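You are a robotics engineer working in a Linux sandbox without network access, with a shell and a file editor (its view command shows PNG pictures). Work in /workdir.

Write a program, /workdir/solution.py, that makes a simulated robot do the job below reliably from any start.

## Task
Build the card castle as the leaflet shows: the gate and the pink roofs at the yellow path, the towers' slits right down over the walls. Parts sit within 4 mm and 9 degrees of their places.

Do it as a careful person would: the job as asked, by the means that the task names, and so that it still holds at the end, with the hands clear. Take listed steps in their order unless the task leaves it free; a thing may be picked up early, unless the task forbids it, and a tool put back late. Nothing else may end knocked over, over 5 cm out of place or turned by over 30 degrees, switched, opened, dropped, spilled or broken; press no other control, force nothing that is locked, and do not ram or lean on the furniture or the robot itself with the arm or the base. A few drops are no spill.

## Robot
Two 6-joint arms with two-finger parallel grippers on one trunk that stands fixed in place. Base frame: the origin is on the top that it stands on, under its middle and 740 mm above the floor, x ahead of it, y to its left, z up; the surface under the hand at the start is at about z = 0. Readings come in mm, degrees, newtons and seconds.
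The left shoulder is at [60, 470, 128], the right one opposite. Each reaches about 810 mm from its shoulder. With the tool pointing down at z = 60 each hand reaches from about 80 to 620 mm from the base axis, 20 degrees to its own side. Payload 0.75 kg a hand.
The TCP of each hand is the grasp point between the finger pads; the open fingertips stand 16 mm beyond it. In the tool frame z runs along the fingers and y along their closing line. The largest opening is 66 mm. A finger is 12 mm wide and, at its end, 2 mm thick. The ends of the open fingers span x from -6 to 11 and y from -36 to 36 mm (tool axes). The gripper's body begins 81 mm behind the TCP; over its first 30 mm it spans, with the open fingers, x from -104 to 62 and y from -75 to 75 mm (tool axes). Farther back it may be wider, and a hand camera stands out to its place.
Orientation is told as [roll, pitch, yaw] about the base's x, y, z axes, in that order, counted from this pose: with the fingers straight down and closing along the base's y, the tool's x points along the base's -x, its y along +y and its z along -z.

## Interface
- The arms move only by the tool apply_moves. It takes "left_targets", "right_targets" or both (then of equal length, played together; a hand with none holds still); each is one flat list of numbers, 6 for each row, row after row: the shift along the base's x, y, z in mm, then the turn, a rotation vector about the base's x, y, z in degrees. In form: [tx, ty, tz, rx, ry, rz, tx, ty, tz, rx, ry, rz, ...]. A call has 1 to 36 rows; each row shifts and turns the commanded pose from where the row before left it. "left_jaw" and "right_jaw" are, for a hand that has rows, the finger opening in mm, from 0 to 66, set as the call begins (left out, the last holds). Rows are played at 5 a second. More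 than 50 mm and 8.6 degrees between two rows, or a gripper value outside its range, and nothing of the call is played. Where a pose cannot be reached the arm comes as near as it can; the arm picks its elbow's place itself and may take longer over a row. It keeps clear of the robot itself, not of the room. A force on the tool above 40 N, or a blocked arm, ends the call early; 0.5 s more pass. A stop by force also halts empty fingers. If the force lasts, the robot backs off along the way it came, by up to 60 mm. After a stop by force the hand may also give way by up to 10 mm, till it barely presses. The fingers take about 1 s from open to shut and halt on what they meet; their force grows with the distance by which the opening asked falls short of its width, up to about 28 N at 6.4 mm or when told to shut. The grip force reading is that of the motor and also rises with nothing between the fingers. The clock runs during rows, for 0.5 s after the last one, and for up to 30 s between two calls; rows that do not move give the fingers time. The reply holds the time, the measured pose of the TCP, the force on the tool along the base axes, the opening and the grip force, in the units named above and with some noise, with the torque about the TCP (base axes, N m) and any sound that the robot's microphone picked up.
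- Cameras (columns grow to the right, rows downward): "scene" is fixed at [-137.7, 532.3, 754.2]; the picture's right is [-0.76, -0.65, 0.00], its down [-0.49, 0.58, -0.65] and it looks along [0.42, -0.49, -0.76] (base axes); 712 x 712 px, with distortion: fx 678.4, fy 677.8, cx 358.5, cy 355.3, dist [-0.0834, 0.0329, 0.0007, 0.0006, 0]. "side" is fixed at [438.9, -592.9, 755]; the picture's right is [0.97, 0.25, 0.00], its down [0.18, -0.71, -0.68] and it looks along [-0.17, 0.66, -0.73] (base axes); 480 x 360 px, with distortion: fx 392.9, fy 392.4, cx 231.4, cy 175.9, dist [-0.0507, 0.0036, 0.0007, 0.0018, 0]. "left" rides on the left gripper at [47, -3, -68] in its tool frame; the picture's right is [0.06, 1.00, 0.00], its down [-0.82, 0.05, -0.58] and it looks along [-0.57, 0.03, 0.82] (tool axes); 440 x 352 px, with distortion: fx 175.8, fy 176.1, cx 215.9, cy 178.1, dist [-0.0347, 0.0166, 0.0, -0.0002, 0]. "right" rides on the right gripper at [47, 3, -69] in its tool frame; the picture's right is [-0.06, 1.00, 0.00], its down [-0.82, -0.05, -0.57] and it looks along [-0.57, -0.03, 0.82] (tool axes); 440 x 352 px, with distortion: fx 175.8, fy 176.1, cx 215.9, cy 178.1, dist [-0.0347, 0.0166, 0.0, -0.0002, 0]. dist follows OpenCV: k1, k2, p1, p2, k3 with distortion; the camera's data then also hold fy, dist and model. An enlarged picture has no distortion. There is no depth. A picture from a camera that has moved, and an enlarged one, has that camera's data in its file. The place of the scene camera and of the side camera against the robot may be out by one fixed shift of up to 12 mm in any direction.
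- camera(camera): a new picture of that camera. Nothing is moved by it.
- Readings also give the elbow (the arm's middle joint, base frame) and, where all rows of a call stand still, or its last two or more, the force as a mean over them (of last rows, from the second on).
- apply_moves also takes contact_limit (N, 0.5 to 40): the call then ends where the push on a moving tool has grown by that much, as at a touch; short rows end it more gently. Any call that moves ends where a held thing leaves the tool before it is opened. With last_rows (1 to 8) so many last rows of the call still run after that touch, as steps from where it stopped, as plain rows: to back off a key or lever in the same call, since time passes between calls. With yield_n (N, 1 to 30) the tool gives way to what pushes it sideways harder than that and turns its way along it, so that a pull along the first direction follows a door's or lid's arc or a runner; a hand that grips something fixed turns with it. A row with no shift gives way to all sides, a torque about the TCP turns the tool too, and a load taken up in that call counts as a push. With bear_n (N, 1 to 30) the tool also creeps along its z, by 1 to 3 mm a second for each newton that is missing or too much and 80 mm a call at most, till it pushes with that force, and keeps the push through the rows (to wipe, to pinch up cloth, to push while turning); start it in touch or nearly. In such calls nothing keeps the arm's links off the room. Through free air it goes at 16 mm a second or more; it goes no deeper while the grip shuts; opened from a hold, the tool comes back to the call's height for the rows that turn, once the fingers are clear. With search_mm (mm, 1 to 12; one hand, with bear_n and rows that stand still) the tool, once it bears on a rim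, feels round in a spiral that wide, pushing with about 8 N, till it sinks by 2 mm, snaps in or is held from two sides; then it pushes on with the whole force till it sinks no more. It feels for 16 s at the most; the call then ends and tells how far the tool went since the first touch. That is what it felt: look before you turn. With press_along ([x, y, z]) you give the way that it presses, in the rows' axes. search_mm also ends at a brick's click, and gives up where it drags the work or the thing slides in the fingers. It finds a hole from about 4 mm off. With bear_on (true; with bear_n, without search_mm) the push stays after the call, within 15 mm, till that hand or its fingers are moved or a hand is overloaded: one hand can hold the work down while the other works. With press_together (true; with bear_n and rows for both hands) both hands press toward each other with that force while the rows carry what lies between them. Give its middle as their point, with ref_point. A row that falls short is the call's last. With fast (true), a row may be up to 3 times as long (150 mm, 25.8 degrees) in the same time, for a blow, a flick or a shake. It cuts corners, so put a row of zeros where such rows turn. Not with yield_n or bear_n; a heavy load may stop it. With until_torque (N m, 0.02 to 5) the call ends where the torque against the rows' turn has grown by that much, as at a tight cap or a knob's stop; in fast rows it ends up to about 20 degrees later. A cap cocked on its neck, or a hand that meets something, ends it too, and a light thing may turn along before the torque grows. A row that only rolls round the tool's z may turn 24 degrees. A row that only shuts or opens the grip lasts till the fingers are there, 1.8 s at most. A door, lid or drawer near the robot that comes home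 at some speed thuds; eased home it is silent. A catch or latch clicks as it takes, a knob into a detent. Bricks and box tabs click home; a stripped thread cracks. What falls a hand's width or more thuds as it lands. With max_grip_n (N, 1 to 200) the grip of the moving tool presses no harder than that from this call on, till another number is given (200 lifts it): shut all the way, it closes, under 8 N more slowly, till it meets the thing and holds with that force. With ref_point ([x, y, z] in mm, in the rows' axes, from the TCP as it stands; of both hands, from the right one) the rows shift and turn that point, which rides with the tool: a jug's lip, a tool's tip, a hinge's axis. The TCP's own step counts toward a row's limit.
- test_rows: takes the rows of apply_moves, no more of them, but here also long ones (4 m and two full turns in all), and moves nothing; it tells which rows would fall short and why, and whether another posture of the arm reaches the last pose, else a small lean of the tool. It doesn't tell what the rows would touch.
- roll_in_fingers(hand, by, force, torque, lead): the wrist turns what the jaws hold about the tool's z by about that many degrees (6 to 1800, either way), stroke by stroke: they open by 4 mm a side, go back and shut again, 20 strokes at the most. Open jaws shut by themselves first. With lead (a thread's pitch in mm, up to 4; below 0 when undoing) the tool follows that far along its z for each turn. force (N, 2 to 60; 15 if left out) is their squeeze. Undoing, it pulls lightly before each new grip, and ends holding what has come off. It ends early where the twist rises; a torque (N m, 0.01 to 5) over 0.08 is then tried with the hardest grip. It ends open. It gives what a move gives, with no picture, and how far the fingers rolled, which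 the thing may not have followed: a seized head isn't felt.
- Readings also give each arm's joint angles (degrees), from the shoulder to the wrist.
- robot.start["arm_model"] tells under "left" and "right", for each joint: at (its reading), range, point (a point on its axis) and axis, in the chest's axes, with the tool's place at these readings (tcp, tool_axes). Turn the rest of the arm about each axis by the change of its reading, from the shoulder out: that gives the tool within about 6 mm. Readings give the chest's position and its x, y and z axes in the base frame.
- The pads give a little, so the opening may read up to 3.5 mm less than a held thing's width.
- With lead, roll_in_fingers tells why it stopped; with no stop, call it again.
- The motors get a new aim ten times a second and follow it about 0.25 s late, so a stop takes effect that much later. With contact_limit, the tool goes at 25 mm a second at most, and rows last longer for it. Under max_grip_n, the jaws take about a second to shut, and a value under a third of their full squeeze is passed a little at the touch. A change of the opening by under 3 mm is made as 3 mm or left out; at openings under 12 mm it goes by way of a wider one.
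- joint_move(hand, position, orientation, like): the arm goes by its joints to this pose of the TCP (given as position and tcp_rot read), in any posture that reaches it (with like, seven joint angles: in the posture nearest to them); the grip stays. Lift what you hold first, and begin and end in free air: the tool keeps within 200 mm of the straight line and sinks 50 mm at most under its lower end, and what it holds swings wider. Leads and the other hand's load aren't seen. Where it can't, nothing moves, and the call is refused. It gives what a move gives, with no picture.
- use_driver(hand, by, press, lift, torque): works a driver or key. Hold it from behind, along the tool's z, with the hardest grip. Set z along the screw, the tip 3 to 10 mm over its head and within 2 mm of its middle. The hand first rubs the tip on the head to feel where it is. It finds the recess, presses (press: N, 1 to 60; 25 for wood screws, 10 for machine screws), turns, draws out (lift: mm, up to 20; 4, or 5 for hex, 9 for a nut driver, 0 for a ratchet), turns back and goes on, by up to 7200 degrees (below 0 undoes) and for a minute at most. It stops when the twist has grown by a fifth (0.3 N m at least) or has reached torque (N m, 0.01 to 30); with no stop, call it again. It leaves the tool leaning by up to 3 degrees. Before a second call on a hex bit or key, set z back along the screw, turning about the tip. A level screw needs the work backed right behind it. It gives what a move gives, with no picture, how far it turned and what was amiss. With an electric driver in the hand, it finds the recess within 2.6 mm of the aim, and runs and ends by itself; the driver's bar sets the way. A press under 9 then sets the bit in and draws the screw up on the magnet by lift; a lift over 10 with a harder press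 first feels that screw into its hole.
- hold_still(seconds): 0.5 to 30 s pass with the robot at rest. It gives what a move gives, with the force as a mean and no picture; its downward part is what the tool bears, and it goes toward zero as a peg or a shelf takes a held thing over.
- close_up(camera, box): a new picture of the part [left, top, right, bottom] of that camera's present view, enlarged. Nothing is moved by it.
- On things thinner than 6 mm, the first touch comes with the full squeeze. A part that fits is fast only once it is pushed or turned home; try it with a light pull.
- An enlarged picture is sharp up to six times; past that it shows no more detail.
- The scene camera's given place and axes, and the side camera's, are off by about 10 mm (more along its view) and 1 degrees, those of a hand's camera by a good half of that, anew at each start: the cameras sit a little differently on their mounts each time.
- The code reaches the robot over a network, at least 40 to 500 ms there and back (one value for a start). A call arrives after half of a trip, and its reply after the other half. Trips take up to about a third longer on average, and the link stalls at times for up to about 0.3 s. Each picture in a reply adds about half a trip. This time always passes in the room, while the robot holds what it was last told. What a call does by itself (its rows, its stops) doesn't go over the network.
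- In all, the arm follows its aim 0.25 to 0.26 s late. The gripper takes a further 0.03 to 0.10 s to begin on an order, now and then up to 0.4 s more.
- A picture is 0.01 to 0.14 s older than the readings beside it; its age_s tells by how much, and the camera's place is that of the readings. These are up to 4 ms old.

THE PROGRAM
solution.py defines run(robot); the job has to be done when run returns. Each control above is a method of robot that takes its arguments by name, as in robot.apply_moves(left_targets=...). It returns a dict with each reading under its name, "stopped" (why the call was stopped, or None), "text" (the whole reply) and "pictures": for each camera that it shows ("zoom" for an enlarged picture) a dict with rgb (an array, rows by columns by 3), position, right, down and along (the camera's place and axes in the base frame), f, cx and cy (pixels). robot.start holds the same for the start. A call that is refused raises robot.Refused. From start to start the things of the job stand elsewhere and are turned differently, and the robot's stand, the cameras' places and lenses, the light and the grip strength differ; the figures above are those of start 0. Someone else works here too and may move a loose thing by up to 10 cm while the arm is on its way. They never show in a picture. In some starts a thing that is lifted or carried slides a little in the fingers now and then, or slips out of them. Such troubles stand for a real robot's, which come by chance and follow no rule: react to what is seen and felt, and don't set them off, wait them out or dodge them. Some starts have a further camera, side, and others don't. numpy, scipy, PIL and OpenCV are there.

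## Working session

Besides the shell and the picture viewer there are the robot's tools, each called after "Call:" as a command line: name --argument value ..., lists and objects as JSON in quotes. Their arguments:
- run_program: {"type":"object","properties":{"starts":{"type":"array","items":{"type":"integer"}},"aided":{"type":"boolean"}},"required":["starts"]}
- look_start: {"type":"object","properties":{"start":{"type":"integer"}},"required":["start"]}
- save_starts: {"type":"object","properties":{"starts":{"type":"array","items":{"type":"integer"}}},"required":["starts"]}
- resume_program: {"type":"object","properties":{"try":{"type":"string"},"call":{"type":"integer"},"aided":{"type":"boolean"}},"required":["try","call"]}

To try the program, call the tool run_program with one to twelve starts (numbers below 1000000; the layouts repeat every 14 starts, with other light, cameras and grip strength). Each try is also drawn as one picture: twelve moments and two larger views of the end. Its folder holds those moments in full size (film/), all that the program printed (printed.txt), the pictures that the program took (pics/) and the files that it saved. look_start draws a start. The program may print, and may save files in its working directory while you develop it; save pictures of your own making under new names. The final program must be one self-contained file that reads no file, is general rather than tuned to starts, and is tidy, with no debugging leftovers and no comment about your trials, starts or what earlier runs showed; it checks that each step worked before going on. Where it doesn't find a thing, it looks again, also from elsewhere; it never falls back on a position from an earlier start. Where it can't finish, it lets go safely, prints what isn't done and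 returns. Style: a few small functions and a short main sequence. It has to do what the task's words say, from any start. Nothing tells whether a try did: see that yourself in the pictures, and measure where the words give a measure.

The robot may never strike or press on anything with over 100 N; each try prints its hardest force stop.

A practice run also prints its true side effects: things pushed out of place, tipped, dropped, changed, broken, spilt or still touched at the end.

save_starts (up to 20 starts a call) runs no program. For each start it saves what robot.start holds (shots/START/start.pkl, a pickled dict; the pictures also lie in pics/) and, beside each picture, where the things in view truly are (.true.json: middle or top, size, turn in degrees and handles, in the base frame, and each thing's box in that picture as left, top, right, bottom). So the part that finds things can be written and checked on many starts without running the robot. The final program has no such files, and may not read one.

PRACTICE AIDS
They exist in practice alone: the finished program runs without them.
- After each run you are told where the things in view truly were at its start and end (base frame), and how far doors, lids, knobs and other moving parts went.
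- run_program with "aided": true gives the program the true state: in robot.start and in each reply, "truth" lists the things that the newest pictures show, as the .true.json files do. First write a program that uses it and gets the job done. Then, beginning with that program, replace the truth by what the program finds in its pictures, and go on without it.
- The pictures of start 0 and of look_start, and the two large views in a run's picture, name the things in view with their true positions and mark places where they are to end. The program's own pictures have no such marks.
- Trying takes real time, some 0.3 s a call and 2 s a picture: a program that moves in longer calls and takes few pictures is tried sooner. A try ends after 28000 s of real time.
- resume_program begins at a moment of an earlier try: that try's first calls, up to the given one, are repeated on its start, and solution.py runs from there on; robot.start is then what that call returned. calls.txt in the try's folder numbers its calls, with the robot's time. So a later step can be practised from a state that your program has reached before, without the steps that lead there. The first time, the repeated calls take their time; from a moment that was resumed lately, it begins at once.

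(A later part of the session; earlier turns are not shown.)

View /workdir/runs/055_start210/film.png

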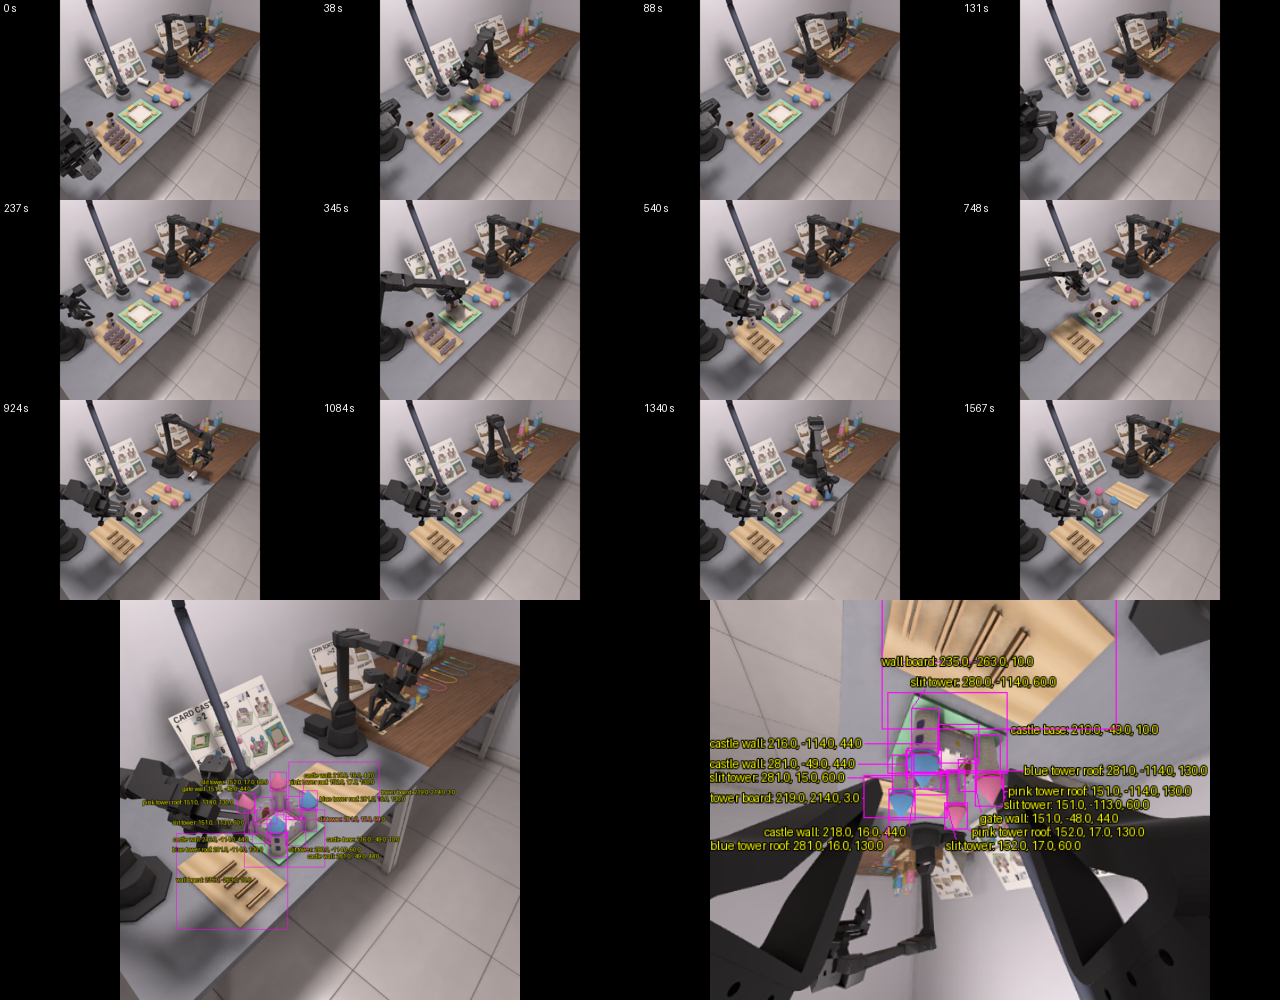

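```bash
cd /workdir && cat > dev/chk.py <<'EOF'
"""stdin lines: start | base x y turn | gate x y z turn | 3 walls | 4 towers | 2 pink | 2 blue  (pieces split by ';')"""
import sys, numpy as np
for line in sys.stdin:
    if not line.strip(): continue
    s, b, *groups = line.split('|')
    bx, by, bt = map(float, b.split())
    c, n = np.cos(np.radians(bt)), np.sin(np.radians(bt))
    worst, wturn, used = 0, 0, set()
    want = {'g': [(0,-65,44,0)], 'w': [(65,0,44,90),(0,65,44,0),(-65,0,44,90)],
            't': [(-65,-65,60,0),(65,-65,60,90),(65,65,60,180),(-65,65,60,270)],
            'p': [(-65,-65,130,None),(65,-65,130,None)], 'b': [(65,65,130,None),(-65,65,130,None)]}
    for k, g in zip('gwtpb', groups):
        for p in g.split(';'):
            x, y, z, *t = map(float, p.split())
            u, v = c*(x-bx)+n*(y-by), -n*(x-bx)+c*(y-by)
            w = min(want[k], key=lambda w: np.hypot(u-w[0], v-w[1]))
            used.add((k, w)); worst = max(worst, np.linalg.norm([u-w[0], v-w[1], z-w[2]]))
            if w[3] is not None:
                m = 360 if k == 't' else 180
                wturn = max(wturn, abs((t[0]-bt-w[3]+m/2) % m - m/2))
    print(s, 'places', len(used), 'worst mm %.1f' % worst, 'worst deg %.0f' % wturn)
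EOF
python3 dev/chk.py <<'EOF'
200|182 39 -89|117 39 44 -89|182 104 44 1;247 40 44 -89;182 -26 44 0|116 103 60 -89;246 105 60 -179;119 -27 60 1;248 -25 60 91|117 103 130;119 -27 130|248 -25 130;246 105 130
201|166 21 -87|101 18 44 -87|231 24 44 -87;162 86 44 4;169 -44 44 3|228 90 60 -176;235 -40 60 95;105 -47 60 4;98 82 60 -88|98 82 130;105 -48 130|228 90 130;235 -41 130
202|166 25 -90|101 26 44 -90|168 90 44 0;231 25 44 -91;167 -40 44 0|232 90 60 -180;102 91 60 -90;231 -40 60 90;101 -39 60 1|101 -39 130;102 90 130|232 89 130;231 -40 130
203|192 28 79|256 15 44 79|128 40 44 79;204 92 44 -11;180 -36 44 -11|244 -48 60 80;268 79 60 169;141 104 60 -99;116 -23 60 -11|244 -47 130;269 79 130|116 -23 130;141 105 130
204|169 -33 -93|104 -29 44 -94|234 -36 44 -94;172 32 44 -3;165 -98 44 -4|238 28 60 176;108 36 60 -94;100 -94 60 -3;230 -101 60 87|109 36 130;101 -94 130|238 28 130;230 -100 130
205|181 2 -93|116 5 44 -93|185 67 44 -3;246 -2 44 -93;177 -63 44 -3|249 64 60 176;120 70 60 -93;113 -60 60 -2;243 -66 60 87|120 69 130;114 -60 130|250 63 130;243 -66 130
206|184 -7 -91|119 -5 44 -92|185 58 44 -2;249 -7 44 -92;183 -72 44 -2|250 56 60 178;121 60 60 -92;247 -73 60 89;117 -70 60 -1|121 60 130;118 -71 130|251 56 130;247 -73 130
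207|173 -43 85|238 -48 44 -95|168 -108 44 -5;178 22 44 -6;109 -37 44 -95|115 28 60 -96;244 16 60 175;232 -113 60 85;103 -102 60 -4|244 15 130;232 -114 130|115 27 130;103 -102 130
208|161 13 -91|96 15 44 -91|226 11 44 -92;163 78 44 -2;160 -52 44 -1|98 80 60 -91;225 -53 60 91;227 77 60 180;95 -50 60 -1|98 79 130;95 -50 130|228 77 130;225 -53 130
209|184 -36 -91|120 -34 44 -91|186 29 44 -1;250 -38 44 -91;183 -101 44 -1|251 28 60 179;121 30 60 -91;119 -99 60 1;248 -102 60 88|122 30 130;119 -99 130|251 27 130;248 -101 130
210|216 -49 -91|151 -48 44 89|281 -49 44 90;218 16 44 -1;216 -114 44 -180|280 -114 60 89;151 -113 60 -1;152 17 60 -91;281 15 60 179|151 -114 130;152 17 130|281 16 130;281 -114 130
211|210 -4 -92|146 -3 44 -92|213 61 44 -2;275 -6 44 -91;209 -69 44 -1|277 59 60 178;273 -71 60 89;148 63 60 -92;144 -67 60 -2|149 62 130;144 -67 130|277 59 130;274 -71 130
EOF
ls runs/055_start210/pics | tail -5; ls runs/055_start207/pics | tail -4
```

```text
200 places 12 worst mm 1.1 worst deg 1
201 places 12 worst mm 0.9 worst deg 2
202 places 12 worst mm 2.0 worst deg 1
203 places 12 worst mm 1.3 worst deg 2
204 places 12 worst mm 1.7 worst deg 1
205 places 12 worst mm 1.4 worst deg 1
206 places 12 worst mm 1.2 worst deg 1
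207 places 12 worst mm 1.2 worst deg 1
208 places 12 worst mm 1.2 worst deg 2
209 places 12 worst mm 1.9 worst deg 2
210 places 12 worst mm 1.6 worst deg 1
211 places 12 worst mm 2.1 worst deg 1
902_zoom.png
903_zoom.json
903_zoom.png
904_zoom.json
904_zoom.png
751_zoom.json
751_zoom.png
752_zoom.json
752_zoom.png
```

```bash
cd /workdir && python3 - <<'EOF'
from PIL import Image
fs=['runs/055_start210/pics/903_zoom.png','runs/055_start210/pics/904_zoom.png','runs/055_start207/pics/751_zoom.png','runs/055_start207/pics/752_zoom.png']
ims=[Image.open(f).convert('RGB') for f in fs]
print([i.size for i in ims])
w,h=ims[0].size
o=Image.new('RGB',(2*w,2*h))
for k,i in enumerate(ims): o.paste(i,((k%2)*w,(k//2)*h))
o.save('/tmp/a.png')
EOF
```

```text
[(440, 351), (440, 351), (440, 351), (440, 351)]
```

View /tmp/a.png

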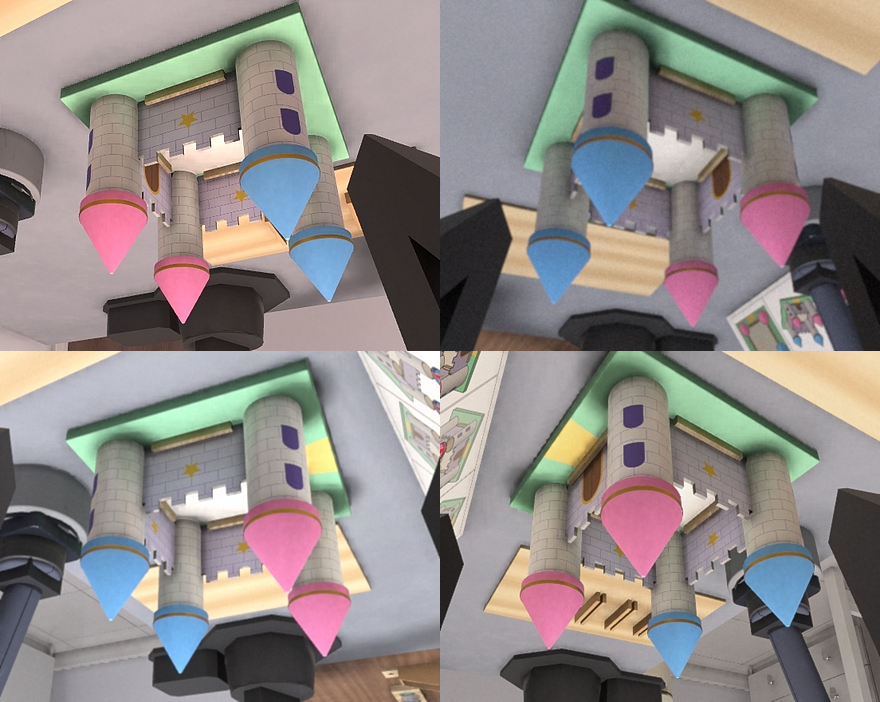

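Call:
run_program --starts '[212,213,214,215,216,217,218,219,220,221,222,223]' --aided false

```text
start 212: the program ran to its end; ended at 1168 s after 834 calls; force stops 0; side effects: none; picture: runs/056_start212/film.png
truly, at the start (base frame, mm): castle base middle [160.0, -30.0, 10.0], turned -90.0 degrees; gate wall middle [40.0, 216.0, 38.0], turned -95.0 degrees; slit tower middle [211.0, 283.0, 54.0], turned -130.0 degrees; pink tower roof middle [7.0, -214.0, 39.0], turned 101.0 degrees; castle wall middle [85.0, 212.0, 38.0], turned -95.0 degrees; slit tower middle [138.0, 78.0, 33.0], turned -8.0 degrees; pink tower roof middle [135.0, -324.0, 39.0], turned 130.0 degrees; castle wall middle [130.0, 208.0, 38.0], turned -95.0 degrees; slit tower middle [211.0, -174.0, 54.0], turned -111.0 degrees; blue tower roof middle [25.0, -323.0, 39.0], turned 20.0 degrees; castle wall middle [-4.0, 220.0, 38.0], turned -95.0 degrees; slit tower middle [318.0, -292.0, 22.0], turned -86.0 degrees; blue tower roof middle [129.0, -187.0, 39.0], turned -76.0 degrees; coin chute middle [330.0, -695.0, 46.0], turned 180.0 degrees; tower board middle [110.0, -258.0, 3.0], turned -89.0 degrees; castle leaflet middle [438.0, -56.0, 133.0], turned -83.0 degrees
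truly, at the end (base frame, mm): castle base middle [160.0, -30.0, 10.0], turned -90.0 degrees; gate wall middle [95.0, -31.0, 44.0], turned -90.0 degrees; slit tower middle [95.0, 35.0, 60.0], turned -92.0 degrees; pink tower roof middle [96.0, 34.0, 130.0], turned 108.0 degrees; castle wall middle [161.0, 35.0, 44.0], turned 1.0 degrees; slit tower middle [225.0, -95.0, 60.0], turned 90.0 degrees; pink tower roof middle [96.0, -95.0, 130.0], turned 102.0 degrees; castle wall middle [225.0, -29.0, 44.0], turned -89.0 degrees; slit tower middle [225.0, 35.0, 60.0], turned 179.0 degrees; blue tower roof middle [225.0, 34.0, 130.0], turned -48.0 degrees; castle wall middle [160.0, -95.0, 44.0], turned 0.0 degrees; slit tower middle [95.0, -95.0, 60.0], turned 0.0 degrees; blue tower roof middle [225.0, -95.0, 130.0], turned -10.0 degrees; castle leaflet middle [438.0, -56.0, 133.0], turned -83.0 degrees; tower board middle [110.0, -258.0, 3.0], turned -89.0 degrees; wall board middle [110.0, 210.0, 10.0], turned -95.0 degrees
The castle is built.

start 213: the program ran to its end; ended at 1089 s after 741 calls; force stops 0; side effects: none; picture: runs/056_start213/film.png
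truly, at the start (base frame, mm): castle base middle [201.0, -26.0, 10.0], turned -92.0 degrees; gate wall middle [44.0, 218.0, 38.0], turned -93.0 degrees; slit tower middle [201.0, 281.0, 54.0], turned -106.0 degrees; pink tower roof middle [36.0, -179.0, 39.0], turned -73.0 degrees; castle wall middle [89.0, 216.0, 38.0], turned -93.0 degrees; slit tower middle [209.0, 144.0, 54.0], turned 170.0 degrees; pink tower roof middle [142.0, -301.0, 39.0], turned 83.0 degrees; castle wall middle [134.0, 214.0, 38.0], turned -93.0 degrees; slit tower middle [248.0, -195.0, 54.0], turned 52.0 degrees; blue tower roof middle [26.0, -288.0, 39.0], turned -60.0 degrees; castle wall middle [-1.0, 220.0, 38.0], turned -93.0 degrees; slit tower middle [273.0, -325.0, 54.0], turned 22.0 degrees; blue tower roof middle [152.0, -215.0, 39.0], turned 83.0 degrees; tower board middle [147.0, -258.0, 3.0], turned -97.0 degrees; castle leaflet middle [443.0, -65.0, 133.0], turned -90.0 degrees; wall board middle [114.0, 215.0, 10.0], turned -93.0 degrees
truly, at the end (base frame, mm): castle base middle [201.0, -26.0, 10.0], turned -92.0 degrees; gate wall middle [136.0, -25.0, 44.0], turned -92.0 degrees; slit tower middle [138.0, 41.0, 60.0], turned -92.0 degrees; pink tower roof middle [139.0, 40.0, 130.0], turned -78.0 degrees; castle wall middle [204.0, 39.0, 44.0], turned -2.0 degrees; slit tower middle [268.0, 36.0, 60.0], turned 178.0 degrees; pink tower roof middle [135.0, -89.0, 130.0], turned 78.0 degrees; castle wall middle [266.0, -29.0, 44.0], turned -91.0 degrees; slit tower middle [264.0, -93.0, 60.0], turned 87.0 degrees; blue tower roof middle [268.0, 36.0, 130.0], turned -134.0 degrees; castle wall middle [199.0, -91.0, 44.0], turned -2.0 degrees; slit tower middle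 [134.0, -89.0, 60.0], turned -1.0 degrees; blue tower roof middle [264.0, -94.0, 130.0], turned 74.0 degrees; castle leaflet middle [443.0, -65.0, 133.0], turned -90.0 degrees; tower board middle [147.0, -258.0, 3.0], turned -97.0 degrees; wall board middle [114.0, 215.0, 10.0], turned -93.0 degrees
Looking again: a blue roof isn't where it was.
The castle is built.

start 214: the program ran to its end; ended at 1035 s after 688 calls; force stops 0; side effects: none; picture: runs/056_start214/film.png
truly, at the start (base frame, mm): castle base middle [182.0, 39.0, 10.0], turned -89.0 degrees; gate wall middle [35.0, 258.0, 38.0], turned -94.0 degrees; slit tower middle [160.0, 359.0, 50.0], turned -141.0 degrees; pink tower roof middle [3.0, -152.0, 39.0], turned -32.0 degrees; castle wall middle [80.0, 255.0, 38.0], turned -94.0 degrees; slit tower middle [232.0, 218.0, 54.0], turned 59.0 degrees; pink tower roof middle [117.0, -260.0, 39.0], turned 84.0 degrees; castle wall middle [125.0, 252.0, 38.0], turned -94.0 degrees; slit tower middle [244.0, -189.0, 54.0], turned -57.0 degrees; blue tower roof middle [2.0, -288.0, 39.0], turned -18.0 degrees; castle wall middle [-10.0, 262.0, 38.0], turned -94.0 degrees; slit tower middle [186.0, -257.0, 54.0], turned -103.0 degrees; blue tower roof middle [125.0, -120.0, 36.0], turned -176.0 degrees; coin chute middle [330.0, -645.0, 46.0], turned -180.0 degrees; green coin tube middle [208.0, -752.0, 35.0], turned 90.0 degrees; tower board middle [122.0, -217.0, 3.0], turned -96.0 degrees
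truly, at the end (base frame, mm): castle base middle [182.0, 39.0, 10.0], turned -89.0 degrees; gate wall middle [117.0, 38.0, 44.0], turned -89.0 degrees; slit tower middle [116.0, 103.0, 60.0], turned -88.0 degrees; pink tower roof middle [116.0, 103.0, 130.0], turned -51.0 degrees; castle wall middle [181.0, 104.0, 44.0], turned 1.0 degrees; slit tower middle [246.0, 105.0, 60.0], turned -180.0 degrees; pink tower roof middle [119.0, -27.0, 130.0], turned 87.0 degrees; castle wall middle [247.0, 41.0, 44.0], turned -89.0 degrees; slit tower middle [118.0, -27.0, 60.0], turned 1.0 degrees; blue tower roof middle [249.0, -25.0, 130.0], turned -45.0 degrees; castle wall middle [183.0, -25.0, 44.0], turned 1.0 degrees; slit tower middle [248.0, -25.0, 60.0], turned 91.0 degrees; blue tower roof middle [246.0, 104.0, 130.0], turned 180.0 degrees; tower board middle [122.0, -217.0, 3.0], turned -96.0 degrees; wall board middle [105.0, 253.0, 10.0], turned -94.0 degrees; castle leaflet middle [498.0, -4.0, 133.0], turned -81.0 degrees
The castle is built.

start 215: the program ran to its end; ended at 1533 s after 963 calls; force stops 0; side effects: none; picture: runs/056_start215/film.png
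truly, at the start (base frame, mm): castle base middle [166.0, 21.0, 10.0], turned -87.0 degrees; gate wall middle [54.0, 255.0, 38.0], turned -85.0 degrees; slit tower middle [189.0, 336.0, 54.0], turned 81.0 degrees; pink tower roof middle [13.0, -168.0, 39.0], turned 106.0 degrees; castle wall middle [99.0, 259.0, 38.0], turned -85.0 degrees; slit tower middle [195.0, 246.0, 54.0], turned 18.0 degrees; pink tower roof middle [136.0, -308.0, 36.0], turned 5.0 degrees; castle wall middle [144.0, 263.0, 38.0], turned -85.0 degrees; slit tower middle [320.0, -85.0, 22.0], turned 100.0 degrees; blue tower roof middle [-8.0, -290.0, 39.0], turned 96.0 degrees; castle wall middle [10.0, 251.0, 38.0], turned -85.0 degrees; slit tower middle [217.0, -368.0, 22.0], turned 3.0 degrees; blue tower roof middle [125.0, -167.0, 39.0], turned 90.0 degrees; tower board middle [125.0, -210.0, 3.0], turned -90.0 degrees; castle leaflet middle [470.0, -91.0, 133.0], turned -85.0 degrees; coin chute middle [330.0, -645.0, 46.0], turned 180.0 degrees
truly, at the end (base frame, mm): castle base middle [166.0, 21.0, 10.0], turned -87.0 degrees; gate wall middle [101.0, 18.0, 44.0], turned -87.0 degrees; slit tower middle [228.0, 89.0, 60.0], turned -177.0 degrees; pink tower roof middle [99.0, 82.0, 130.0], turned 96.0 degrees; castle wall middle [231.0, 25.0, 44.0], turned -87.0 degrees; slit tower middle [235.0, -40.0, 60.0], turned 93.0 degrees; pink tower roof middle [106.0, -47.0, 130.0], turned -86.0 degrees; castle wall middle [162.0, 86.0, 44.0], turned 3.0 degrees; slit tower middle [98.0, 82.0, 60.0], turned -86.0 degrees; blue tower roof middle [228.0, 89.0, 130.0], turned 15.0 degrees; castle wall middle [169.0, -44.0, 44.0], turned 3.0 degrees; slit tower middle [105.0, -47.0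, 60.0], turned 4.0 degrees; blue tower roof middle [235.0, -41.0, 130.0], turned 91.0 degrees; castle leaflet middle [470.0, -91.0, 133.0], turned -85.0 degrees; wall board middle [124.0, 261.0, 10.0], turned -85.0 degrees; tower board middle [125.0, -210.0, 3.0], turned -90.0 degrees
Looking again: the tower has slipped.
Looking again: the blue roof sits badly in the fingers.
The castle is built.

start 216: the program ran to its end; ended at 885 s after 693 calls; force stops 0; side effects: none; picture: runs/056_start216/film.png
truly, at the start (base frame, mm): castle base middle [166.0, 26.0, 10.0], turned -90.0 degrees; gate wall middle [74.0, 264.0, 38.0], turned -90.0 degrees; slit tower middle [217.0, 312.0, 54.0], turned 156.0 degrees; pink tower roof middle [20.0, -148.0, 39.0], turned -84.0 degrees; castle wall middle [119.0, 264.0, 38.0], turned -90.0 degrees; slit tower middle [209.0, 192.0, 54.0], turned -135.0 degrees; pink tower roof middle [140.0, -248.0, 39.0], turned 82.0 degrees; castle wall middle [164.0, 264.0, 38.0], turned -90.0 degrees; slit tower middle [258.0, -146.0, 54.0], turned 157.0 degrees; blue tower roof middle [16.0, -285.0, 36.0], turned 112.0 degrees; castle wall middle [29.0, 265.0, 38.0], turned -90.0 degrees; slit tower middle [256.0, -259.0, 54.0], turned -142.0 degrees; blue tower roof middle [153.0, -163.0, 39.0], turned 82.0 degrees; coin chute middle [330.0, -645.0, 46.0], turned 180.0 degrees; tower board middle [147.0, -205.0, 3.0], turned -98.0 degrees; wall board middle [144.0, 264.0, 10.0], turned -90.0 degrees
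truly, at the end (base frame, mm): castle base middle [166.0, 26.0, 10.0], turned -90.0 degrees; gate wall middle [102.0, 26.0, 44.0], turned -90.0 degrees; slit tower middle [232.0, 90.0, 60.0], turned 180.0 degrees; pink tower roof middle [102.0, 90.0, 130.0], turned -99.0 degrees; castle wall middle [167.0, 90.0, 44.0], turned 0.0 degrees; slit tower middle [102.0, 91.0, 60.0], turned -90.0 degrees; pink tower roof middle [102.0, -39.0, 130.0], turned 87.0 degrees; castle wall middle [231.0, 26.0, 44.0], turned -91.0 degrees; slit tower middle [231.0, -40.0, 60.0], turned 90.0 degrees; blue tower roof middle [232.0, 89.0, 130.0], turned 39.0 degrees; castle wall middle [167.0, -39.0, 44.0], turned -1.0 degrees; slit tower middle [101.0, -39.0, 60.0], turned -1.0 degrees; blue tower roof middle [232.0, -40.0, 130.0], turned 84.0 degrees; castle leaflet middle [455.0, 47.0, 133.0], turned -78.0 degrees; wall board middle [144.0, 264.0, 10.0], turned -90.0 degrees; tower board middle [147.0, -205.0, 3.0], turned -98.0 degrees
The castle is built.

start 217: the program ran to its end; ended at 944 s after 730 calls; force stops 0; side effects: none; picture: runs/056_start217/film.png
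truly, at the start (base frame, mm): castle base middle [192.0, 28.0, 10.0], turned 79.0 degrees; gate wall middle [245.0, -200.0, 38.0], turned 90.0 degrees; slit tower middle [101.0, -330.0, 48.0], turned 141.0 degrees; pink tower roof middle [299.0, 231.0, 39.0], turned -49.0 degrees; castle wall middle [200.0, -200.0, 38.0], turned 90.0 degrees; slit tower middle [37.0, -135.0, 54.0], turned -165.0 degrees; pink tower roof middle [178.0, 326.0, 39.0], turned 26.0 degrees; castle wall middle [155.0, -200.0, 38.0], turned 90.0 degrees; slit tower middle [43.0, 233.0, 54.0], turned -164.0 degrees; blue tower roof middle [284.0, 319.0, 39.0], turned 40.0 degrees; castle wall middle [290.0, -200.0, 38.0], turned 90.0 degrees; slit tower middle [-42.0, 274.0, 22.0], turned -97.0 degrees; blue tower roof middle [171.0, 227.0, 39.0], turned -92.0 degrees; tower board middle [173.0, 270.0, 3.0], turned 88.0 degrees; wall board middle [175.0, -200.0, 10.0], turned 90.0 degrees
truly, at the end (base frame, mm): castle base middle [192.0, 28.0, 10.0], turned 79.0 degrees; gate wall middle [256.0, 15.0, 44.0], turned 79.0 degrees; slit tower middle [243.0, -48.0, 60.0], turned 80.0 degrees; pink tower roof middle [243.0, -47.0, 130.0], turned -155.0 degrees; castle wall middle [129.0, 41.0, 44.0], turned 79.0 degrees; slit tower middle [268.0, 80.0, 60.0], turned 169.0 degrees; pink tower roof middle [268.0, 80.0, 130.0], turned 43.0 degrees; castle wall middle [180.0, -36.0, 44.0], turned -11.0 degrees; slit tower middle [140.0, 104.0, 60.0], turned -100.0 degrees; blue tower roof middle [141.0, 104.0, 130.0], turned 45.0 degrees; castle wall middle [204.0, 92.0, 44.0], turned -11.0 degrees; slit tower middle [116.0, -23.0, 60.0], turned -11.0 degrees; blue tower roof middle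 [117.0, -23.0, 130.0], turned -51.0 degrees; tower board middle [173.0, 270.0, 3.0], turned 88.0 degrees; wall board middle [175.0, -200.0, 10.0], turned 90.0 degrees
The castle is built.

start 218: the program ran to its end; ended at 1053 s after 679 calls; force stops 0; side effects: none; picture: runs/056_start218/film.png
truly, at the start (base frame, mm): castle base middle [169.0, -32.0, 10.0], turned -93.0 degrees; gate wall middle [77.0, 184.0, 38.0], turned -87.0 degrees; slit tower middle [236.0, 327.0, 48.0], turned -120.0 degrees; pink tower roof middle [6.0, -196.0, 39.0], turned 75.0 degrees; castle wall middle [122.0, 187.0, 38.0], turned -87.0 degrees; slit tower middle [216.0, 168.0, 54.0], turned -19.0 degrees; pink tower roof middle [166.0, -272.0, 39.0], turned 96.0 degrees; castle wall middle [167.0, 189.0, 38.0], turned -87.0 degrees; slit tower middle [235.0, -191.0, 54.0], turned 2.0 degrees; blue tower roof middle [-18.0, -288.0, 36.0], turned -43.0 degrees; castle wall middle [32.0, 182.0, 38.0], turned -87.0 degrees; slit tower middle [248.0, -318.0, 54.0], turned 156.0 degrees; blue tower roof middle [143.0, -200.0, 39.0], turned -97.0 degrees; coin chute middle [330.0, -695.0, 46.0], turned 180.0 degrees; tower board middle [137.0, -264.0, 3.0], turned -93.0 degrees; castle leaflet middle [485.0, -133.0, 133.0], turned -109.0 degrees
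truly, at the end (base frame, mm): castle base middle [169.0, -32.0, 10.0], turned -93.0 degrees; gate wall middle [104.0, -29.0, 44.0], turned -93.0 degrees; slit tower middle [237.0, 28.0, 60.0], turned 176.0 degrees; pink tower roof middle [108.0, 36.0, 130.0], turned 68.0 degrees; castle wall middle [233.0, -37.0, 44.0], turned -94.0 degrees; slit tower middle [108.0, 36.0, 60.0], turned -94.0 degrees; pink tower roof middle [101.0, -94.0, 130.0], turned 81.0 degrees; castle wall middle [172.0, 32.0, 44.0], turned -3.0 degrees; slit tower middle [100.0, -94.0, 60.0], turned -3.0 degrees; blue tower roof middle [238.0, 28.0, 130.0], turned -103.0 degrees; castle wall middle [165.0, -98.0, 44.0], turned -3.0 degrees; slit tower middle [230.0, -101.0, 60.0], turned 87.0 degrees; blue tower roof middle [230.0, -102.0, 130.0], turned -102.0 degrees; castle leaflet middle [485.0, -133.0, 133.0], turned -109.0 degrees; tower board middle [137.0, -264.0, 3.0], turned -93.0 degrees; wall board middle [147.0, 188.0, 10.0], turned -87.0 degrees
The castle is built.

start 219: the program ran to its end; ended at 973 s after 680 calls; force stops 0; side effects: none; picture: runs/056_start219/film.png
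truly, at the start (base frame, mm): castle base middle [181.0, 2.0, 10.0], turned -93.0 degrees; gate wall middle [87.0, 210.0, 38.0], turned -87.0 degrees; slit tower middle [198.0, 372.0, 48.0], turned -21.0 degrees; pink tower roof middle [21.0, -141.0, 39.0], turned 20.0 degrees; castle wall middle [132.0, 213.0, 38.0], turned -87.0 degrees; slit tower middle [265.0, 186.0, 54.0], turned 48.0 degrees; pink tower roof middle [136.0, -275.0, 39.0], turned 81.0 degrees; castle wall middle [177.0, 215.0, 38.0], turned -87.0 degrees; slit tower middle [275.0, -210.0, 54.0], turned 21.0 degrees; blue tower roof middle [-17.0, -263.0, 36.0], turned 0.0 degrees; castle wall middle [42.0, 208.0, 38.0], turned -87.0 degrees; slit tower middle [213.0, -270.0, 54.0], turned -101.0 degrees; blue tower roof middle [150.0, -190.0, 39.0], turned 81.0 degrees; coin chute middle [330.0, -645.0, 46.0], turned -180.0 degrees; green coin tube middle [208.0, -752.0, 35.0], turned 90.0 degrees; wall board middle [157.0, 214.0, 10.0], turned -87.0 degrees
truly, at the end (base frame, mm): castle base middle [181.0, 2.0, 10.0], turned -93.0 degrees; gate wall middle [116.0, 5.0, 44.0], turned -93.0 degrees; slit tower middle [249.0, 64.0, 60.0], turned 176.0 degrees; pink tower roof middle [120.0, 69.0, 130.0], turned 29.0 degrees; castle wall middle [184.0, 67.0, 44.0], turned -3.0 degrees; slit tower middle [119.0, 70.0, 60.0], turned -93.0 degrees; pink tower roof middle [113.0, -60.0, 130.0], turned 35.0 degrees; castle wall middle [246.0, 0.0, 44.0], turned -93.0 degrees; slit tower middle [113.0, -60.0, 60.0], turned -2.0 degrees; blue tower roof middle [249.0, 63.0, 130.0], turned -43.0 degrees; castle wall middle [178.0, -63.0, 44.0], turned -3.0 degrees; slit tower middle [243.0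, -66.0, 60.0], turned 88.0 degrees; blue tower roof middle [243.0, -66.0, 130.0], turned 66.0 degrees; castle leaflet middle [503.0, -87.0, 133.0], turned -76.0 degrees; wall board middle [157.0, 214.0, 10.0], turned -87.0 degrees; tower board middle [143.0, -232.0, 3.0], turned -99.0 degrees
The castle is built.

start 220: the program ran to its end; ended at 1808 s after 657 calls; force stops 0; side effects: none; picture: runs/056_start220/film.png
truly, at the start (base frame, mm): castle base middle [184.0, -7.0, 10.0], turned -91.0 degrees; gate wall middle [87.0, 215.0, 38.0], turned -94.0 degrees; slit tower middle [236.0, 273.0, 54.0], turned 144.0 degrees; pink tower roof middle [0.0, -174.0, 36.0], turned -8.0 degrees; castle wall middle [132.0, 211.0, 38.0], turned -94.0 degrees; slit tower middle [217.0, 152.0, 54.0], turned -13.0 degrees; pink tower roof middle [145.0, -345.0, 39.0], turned -26.0 degrees; castle wall middle [177.0, 208.0, 38.0], turned -94.0 degrees; slit tower middle [224.0, -122.0, 31.0], turned 7.0 degrees; blue tower roof middle [14.0, -282.0, 39.0], turned 0.0 degrees; castle wall middle [42.0, 218.0, 38.0], turned -94.0 degrees; slit tower middle [226.0, -305.0, 54.0], turned -118.0 degrees; blue tower roof middle [148.0, -222.0, 39.0], turned 85.0 degrees; tower board middle [144.0, -264.0, 3.0], turned -95.0 degrees; castle leaflet middle [461.0, -93.0, 133.0], turned -96.0 degrees; wall board middle [157.0, 210.0, 10.0], turned -94.0 degrees
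truly, at the end (base frame, mm): castle base middle [184.0, -7.0, 10.0], turned -91.0 degrees; gate wall middle [290.0, 307.0, 25.0], turned -159.0 degrees; slit tower middle [242.0, 343.0, 22.0], turned 176.0 degrees; pink tower roof middle [0.0, -174.0, 36.0], turned -8.0 degrees; castle wall middle [132.0, 211.0, 38.0], turned -95.0 degrees; slit tower middle [216.0, 152.0, 54.0], turned -13.0 degrees; pink tower roof middle [145.0, -345.0, 39.0], turned -26.0 degrees; castle wall middle [177.0, 208.0, 38.0], turned -95.0 degrees; slit tower middle [324.0, 408.0, 48.0], turned -174.0 degrees; blue tower roof middle [14.0, -282.0, 39.0], turned 0.0 degrees; castle wall middle [42.0, 218.0, 38.0], turned -95.0 degrees; slit tower middle [226.0, -305.0, 54.0], turned -118.0 degrees; blue tower roof middle [148.0, -222.0, 39.0], turned 85.0 degrees; wall board middle [157.0, 209.0, 10.0], turned -95.0 degrees; castle leaflet middle [461.0, -93.0, 133.0], turned -96.0 degrees; tower board middle [144.0, -264.0, 3.0], turned -95.0 degrees
Looking again: the fingers met something.
Looking again: not all parts are seen.
Looking again: not all parts are seen.
Looking again: no gate can be taken.
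Looking again: no gate can be taken.
Looking again: no gate can be taken.
Looking again: no gate can be taken.
Not done: 1 x gate, 3 x wall, 4 x tower, 2 x blue roof, 2 x pink roof

start 221: the program ran to its end; ended at 1040 s after 715 calls; force stops 0; side effects: none; picture: runs/056_start221/film.png
truly, at the start (base frame, mm): castle base middle [173.0, -42.0, 10.0], turned 85.0 degrees; gate wall middle [38.0, 201.0, 38.0], turned -90.0 degrees; slit tower middle [190.0, 285.0, 54.0], turned 29.0 degrees; pink tower roof middle [7.0, -256.0, 39.0], turned -172.0 degrees; castle wall middle [83.0, 202.0, 38.0], turned -90.0 degrees; slit tower middle [204.0, 160.0, 54.0], turned 110.0 degrees; pink tower roof middle [104.0, -298.0, 39.0], turned 89.0 degrees; castle wall middle [128.0, 202.0, 38.0], turned -90.0 degrees; slit tower middle [212.0, -204.0, 54.0], turned -147.0 degrees; blue tower roof middle [2.0, -330.0, 39.0], turned 5.0 degrees; castle wall middle [-7.0, 201.0, 38.0], turned -90.0 degrees; slit tower middle [168.0, -290.0, 54.0], turned -5.0 degrees; blue tower roof middle [105.0, -212.0, 39.0], turned 89.0 degrees; castle leaflet middle [422.0, -80.0, 133.0], turned -86.0 degrees; tower board middle [104.0, -255.0, 3.0], turned -91.0 degrees; wall board middle [108.0, 202.0, 10.0], turned -90.0 degrees
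truly, at the end (base frame, mm): castle base middle [173.0, -42.0, 10.0], turned 85.0 degrees; gate wall middle [237.0, -47.0, 44.0], turned -95.0 degrees; slit tower middle [114.0, 28.0, 60.0], turned -96.0 degrees; pink tower roof middle [244.0, 17.0, 130.0], turned 159.0 degrees; castle wall middle [108.0, -36.0, 44.0], turned -95.0 degrees; slit tower middle [243.0, 17.0, 60.0], turned 174.0 degrees; pink tower roof middle [232.0, -112.0, 130.0], turned 90.0 degrees; castle wall middle [178.0, 23.0, 44.0], turned -5.0 degrees; slit tower middle [232.0, -112.0, 60.0], turned 85.0 degrees; blue tower roof middle [114.0, 28.0, 130.0], turned -44.0 degrees; castle wall middle [168.0, -107.0, 44.0], turned -5.0 degrees; slit tower middle [103.0, -101.0, 60.0], turned -4.0 degrees; blue tower roof middle [103.0, -101.0, 130.0], turned 77.0 degrees; castle leaflet middle [422.0, -80.0, 133.0], turned -86.0 degrees; tower board middle [104.0, -255.0, 3.0], turned -91.0 degrees; wall board middle [108.0, 202.0, 10.0], turned -89.0 degrees
The castle is built.

start 222: the program ran to its end; ended at 1056 s after 756 calls; force stops 0; side effects: none; picture: runs/056_start222/film.png
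truly, at the start (base frame, mm): castle base middle [160.0, 20.0, 10.0], turned -90.0 degrees; gate wall middle [50.0, 239.0, 38.0], turned -85.0 degrees; slit tower middle [228.0, 409.0, 22.0], turned -163.0 degrees; pink tower roof middle [44.0, -112.0, 36.0], turned 4.0 degrees; castle wall middle [95.0, 243.0, 38.0], turned -85.0 degrees; slit tower middle [227.0, 173.0, 54.0], turned 120.0 degrees; pink tower roof middle [125.0, -253.0, 39.0], turned 90.0 degrees; castle wall middle [140.0, 247.0, 38.0], turned -85.0 degrees; slit tower middle [198.0, -82.0, 34.0], turned 173.0 degrees; blue tower roof middle [4.0, -257.0, 39.0], turned -32.0 degrees; castle wall middle [6.0, 235.0, 38.0], turned -85.0 degrees; slit tower middle [251.0, -370.0, 22.0], turned 22.0 degrees; blue tower roof middle [125.0, -167.0, 39.0], turned 90.0 degrees; coin chute middle [330.0, -645.0, 46.0], turned -180.0 degrees; green coin tube middle [208.0, -752.0, 35.0], turned 90.0 degrees; tower board middle [125.0, -210.0, 3.0], turned -90.0 degrees
truly, at the end (base frame, mm): castle base middle [160.0, 20.0, 10.0], turned -90.0 degrees; gate wall middle [95.0, 20.0, 44.0], turned -90.0 degrees; slit tower middle [95.0, 85.0, 60.0], turned -90.0 degrees; pink tower roof middle [96.0, 84.0, 130.0], turned 18.0 degrees; castle wall middle [225.0, 20.0, 44.0], turned -90.0 degrees; slit tower middle [225.0, -45.0, 60.0], turned 92.0 degrees; pink tower roof middle [96.0, -45.0, 130.0], turned 42.0 degrees; castle wall middle [160.0, 85.0, 44.0], turned 0.0 degrees; slit tower middle [225.0, 85.0, 60.0], turned 180.0 degrees; blue tower roof middle [225.0, 84.0, 130.0], turned -68.0 degrees; castle wall middle [160.0, -45.0, 44.0], turned 0.0 degrees; slit tower middle [95.0, -45.0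, 60.0], turned 0.0 degrees; blue tower roof middle [225.0, -45.0, 130.0], turned 78.0 degrees; wall board middle [120.0, 245.0, 10.0], turned -85.0 degrees; tower board middle [125.0, -210.0, 3.0], turned -90.0 degrees; castle leaflet middle [432.0, 5.0, 133.0], turned -105.0 degrees
The castle is built.

start 223: the program ran to its end; ended at 961 s after 729 calls; force stops 0; side effects: none; picture: runs/056_start223/film.png
truly, at the start (base frame, mm): castle base middle [184.0, -36.0, 10.0], turned -91.0 degrees; gate wall middle [56.0, 208.0, 38.0], turned -92.0 degrees; slit tower middle [219.0, 276.0, 54.0], turned 19.0 degrees; pink tower roof middle [22.0, -195.0, 39.0], turned -159.0 degrees; castle wall middle [101.0, 206.0, 38.0], turned -92.0 degrees; slit tower middle [360.0, 100.0, 22.0], turned 29.0 degrees; pink tower roof middle [134.0, -275.0, 39.0], turned 173.0 degrees; castle wall middle [146.0, 204.0, 38.0], turned -92.0 degrees; slit tower middle [212.0, -214.0, 54.0], turned -17.0 degrees; blue tower roof middle [3.0, -309.0, 39.0], turned -45.0 degrees; castle wall middle [11.0, 210.0, 38.0], turned -92.0 degrees; slit tower middle [255.0, -325.0, 54.0], turned 166.0 degrees; blue tower roof middle [134.0, -193.0, 39.0], turned -53.0 degrees; coin chute middle [330.0, -695.0, 46.0], turned -180.0 degrees; tower board middle [135.0, -256.0, 3.0], turned -88.0 degrees; wall board middle [126.0, 205.0, 10.0], turned -92.0 degrees
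truly, at the end (base frame, mm): castle base middle [184.0, -36.0, 10.0], turned -91.0 degrees; gate wall middle [119.0, -35.0, 44.0], turned -91.0 degrees; slit tower middle [251.0, 28.0, 60.0], turned 179.0 degrees; pink tower roof middle [121.0, 31.0, 130.0], turned -171.0 degrees; castle wall middle [187.0, 29.0, 44.0], turned -1.0 degrees; slit tower middle [121.0, 31.0, 60.0], turned -91.0 degrees; pink tower roof middle [119.0, -99.0, 130.0], turned 133.0 degrees; castle wall middle [249.0, -38.0, 44.0], turned -91.0 degrees; slit tower middle [119.0, -99.0, 60.0], turned 0.0 degrees; blue tower roof middle [249.0, -101.0, 130.0], turned -70.0 degrees; castle wall middle [183.0, -101.0, 44.0], turned -2.0 degrees; slit tower middle [248.0, -102.0, 60.0], turned 88.0 degrees; blue tower roof middle [251.0, 28.0, 130.0], turned -68.0 degrees; castle leaflet middle [509.0, -66.0, 133.0], turned -84.0 degrees; tower board middle [135.0, -256.0, 3.0], turned -88.0 degrees; wall board middle [126.0, 205.0, 10.0], turned -92.0 degrees
The castle is built.
```

View /workdir/runs/056_start220/film.png

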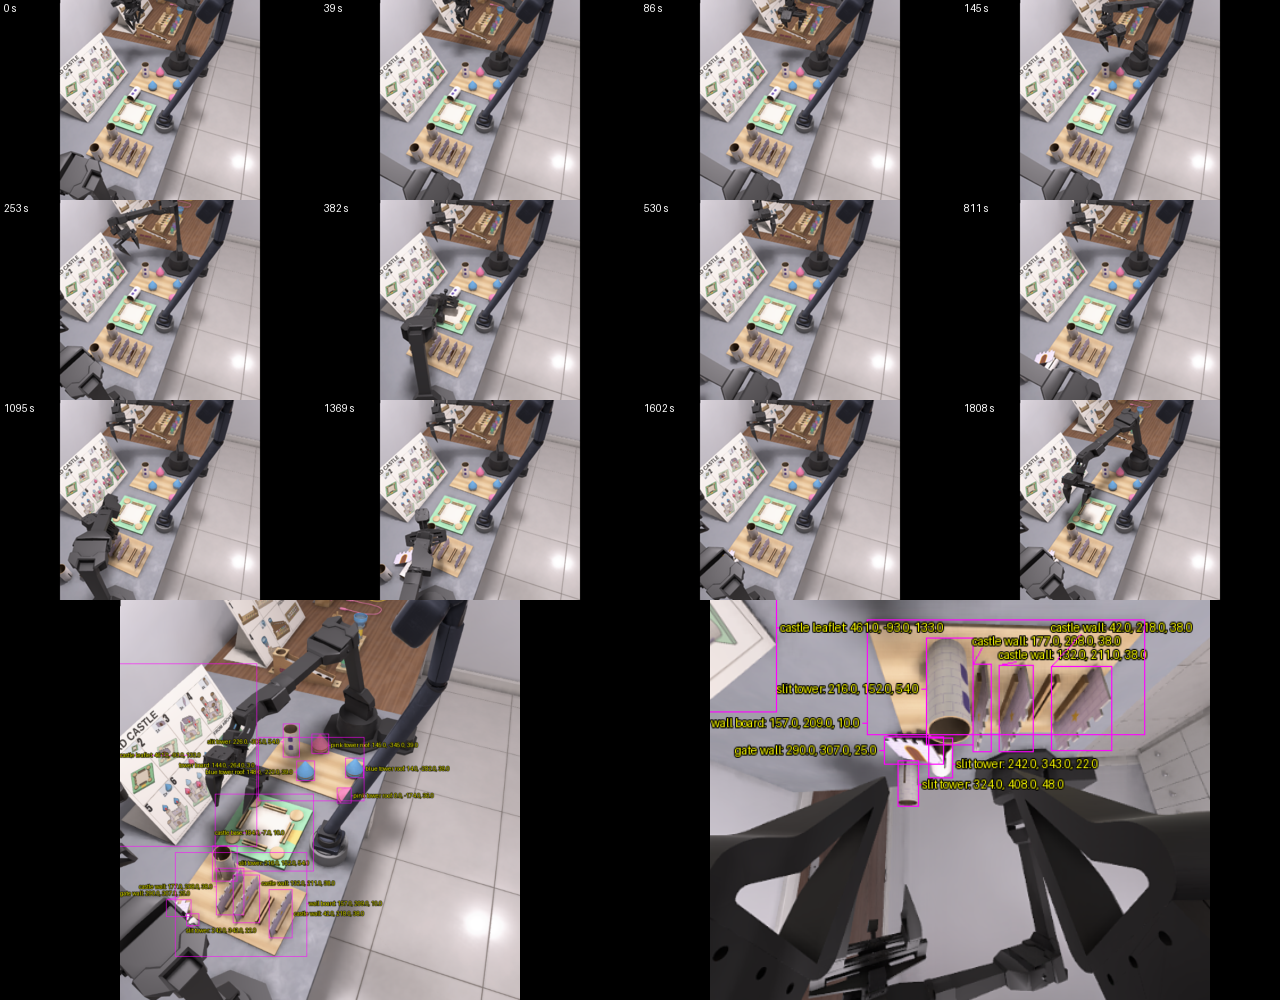

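```bash
cd /workdir; cat dev/shots.py; head -c 600 runs/056_start220/calls.txt; echo; cat dev/x6.py | head -40; cat dev/replay.py | head -40
```

```text
exec(open('/workdir/dev/env.py').read())
def sol(n): return globals()[n] if n in('BASE','RACK') else globals()[n].solids
def shot_view(s):
    v=View(s['pic'],s['pose'],s['cast']); v.hand=[(finger_model(s['opening'],.8),s['hand'])]; return v
if __name__=='__main__' and sys.argv[0].endswith('shots.py'):
    d=load(sys.argv[1]); S=d['shots']
    sel=range(len(S)) if len(sys.argv)<3 else eval(sys.argv[2])
    sc=float(sys.argv[3]) if len(sys.argv)>3 else 1.2
    ims=[]
    for k in sel:
        s=S[k]; v=shot_view(s)
        im=draw(v,s['pic']['rgb'],[(sol(n),T) for n,T in s['items']],sc,[(sol(n),T) for n,T in s['others']]); cv2.putText(im,f"{k}",(5,15),0,.5,(255,255,0),1); ims.append(im)
    PL.grid(ims,int(sys.argv[4]) if len(sys.argv)>4 else 3,'/tmp/a.png')
1 0.9 s joint_move
2 1.8 s joint_move
3 3.1 s apply_moves
4 4.4 s apply_moves
5 5.3 s apply_moves
6 6.8 s apply_moves
7 10.3 s apply_moves
8 10.4 s close_up
9 12.7 s apply_moves
10 12.8 s camera
11 14.7 s apply_moves
12 14.8 s camera
13 18.4 s apply_moves
14 18.6 s camera
15 20.4 s apply_moves
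16 20.6 s camera
17 22.6 s apply_moves
18 22.8 s camera
19 26.4 s apply_moves
20 26.6 s camera
21 28.8 s apply_moves
22 28.9 s camera
23 32.7 s apply_moves
24 32.9 s camera
25 34.9 s apply_moves
26 35.1 s camera
27 39.3 s apply_moves
28 44.0 s apply_moves
29 44.2 s camera
30 46.2 s apply_moves
31 46.4 s 


PATIENCE = 6
_run, TABLES = run, []
_ti = Table.__init__
def _init(s): _ti(s); TABLES.append(s)
Table.__init__ = _init


def run(robot):
    try:
        _run(Spy(robot))
    except BaseException:
        import traceback; log(traceback.format_exc()); print(traceback.format_exc())
    dump(shots=SHOTS, surveys=SURVEYS)
# replay.py RUN first last chunk camera [box]: writes a solution.py that repeats recorded calls (0-based) in chunks, with pictures. Resume at call=first.
exec(open('/workdir/dev/env.py').read())
run,a,b,ch,cam=sys.argv[1],int(sys.argv[2]),int(sys.argv[3]),int(sys.argv[4]),sys.argv[5]
box=eval(sys.argv[6]) if len(sys.argv)>6 else None
calls=[(k,{x:(np.array(y).tolist() if 'targets' in x else y) for x,y in kw.items()}) for k,(n,kw,r) in enumerate(load(run)['rec']) if a<=k<=b and n=='apply_moves']
open('/workdir/solution.py','w').write(f'''
import numpy as np, cv2
def run(robot):
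    ims=[]; last={{}}
    for k,kw in {calls!r}:
        key=[x for x in kw if "targets" in x][0]; h=key.split("_")[0]
        for i in range(0,len(kw[key]),{6*ch}):
            r=robot.apply_moves(**{{**kw,key:kw[key][i:i+{6*ch}]}})
            p=robot.close_up(camera={cam!r},box={box!r}) if {box!r} else robot.camera(camera={cam!r})
            im=cv2.resize(list(p["pictures"].values())[0]["rgb"],(300,300)); cv2.putText(im,f"{{k}}.{{i//6}}",(5,15),0,.5,(255,255,0),1); ims.append(im)
            print(k,i//6,r[h+"_position"],r[h+"_gripper_width"],(r["stopped"] or "")[:60])
            if r["stopped"]: break
    ims+=[0*ims[0]]*(-len(ims)%5)
    cv2.imwrite("strip.png",np.vstack([np.hstack(ims[i:i+5]) for i in range(0,len(ims),5)])[...,::-1])
''')
```

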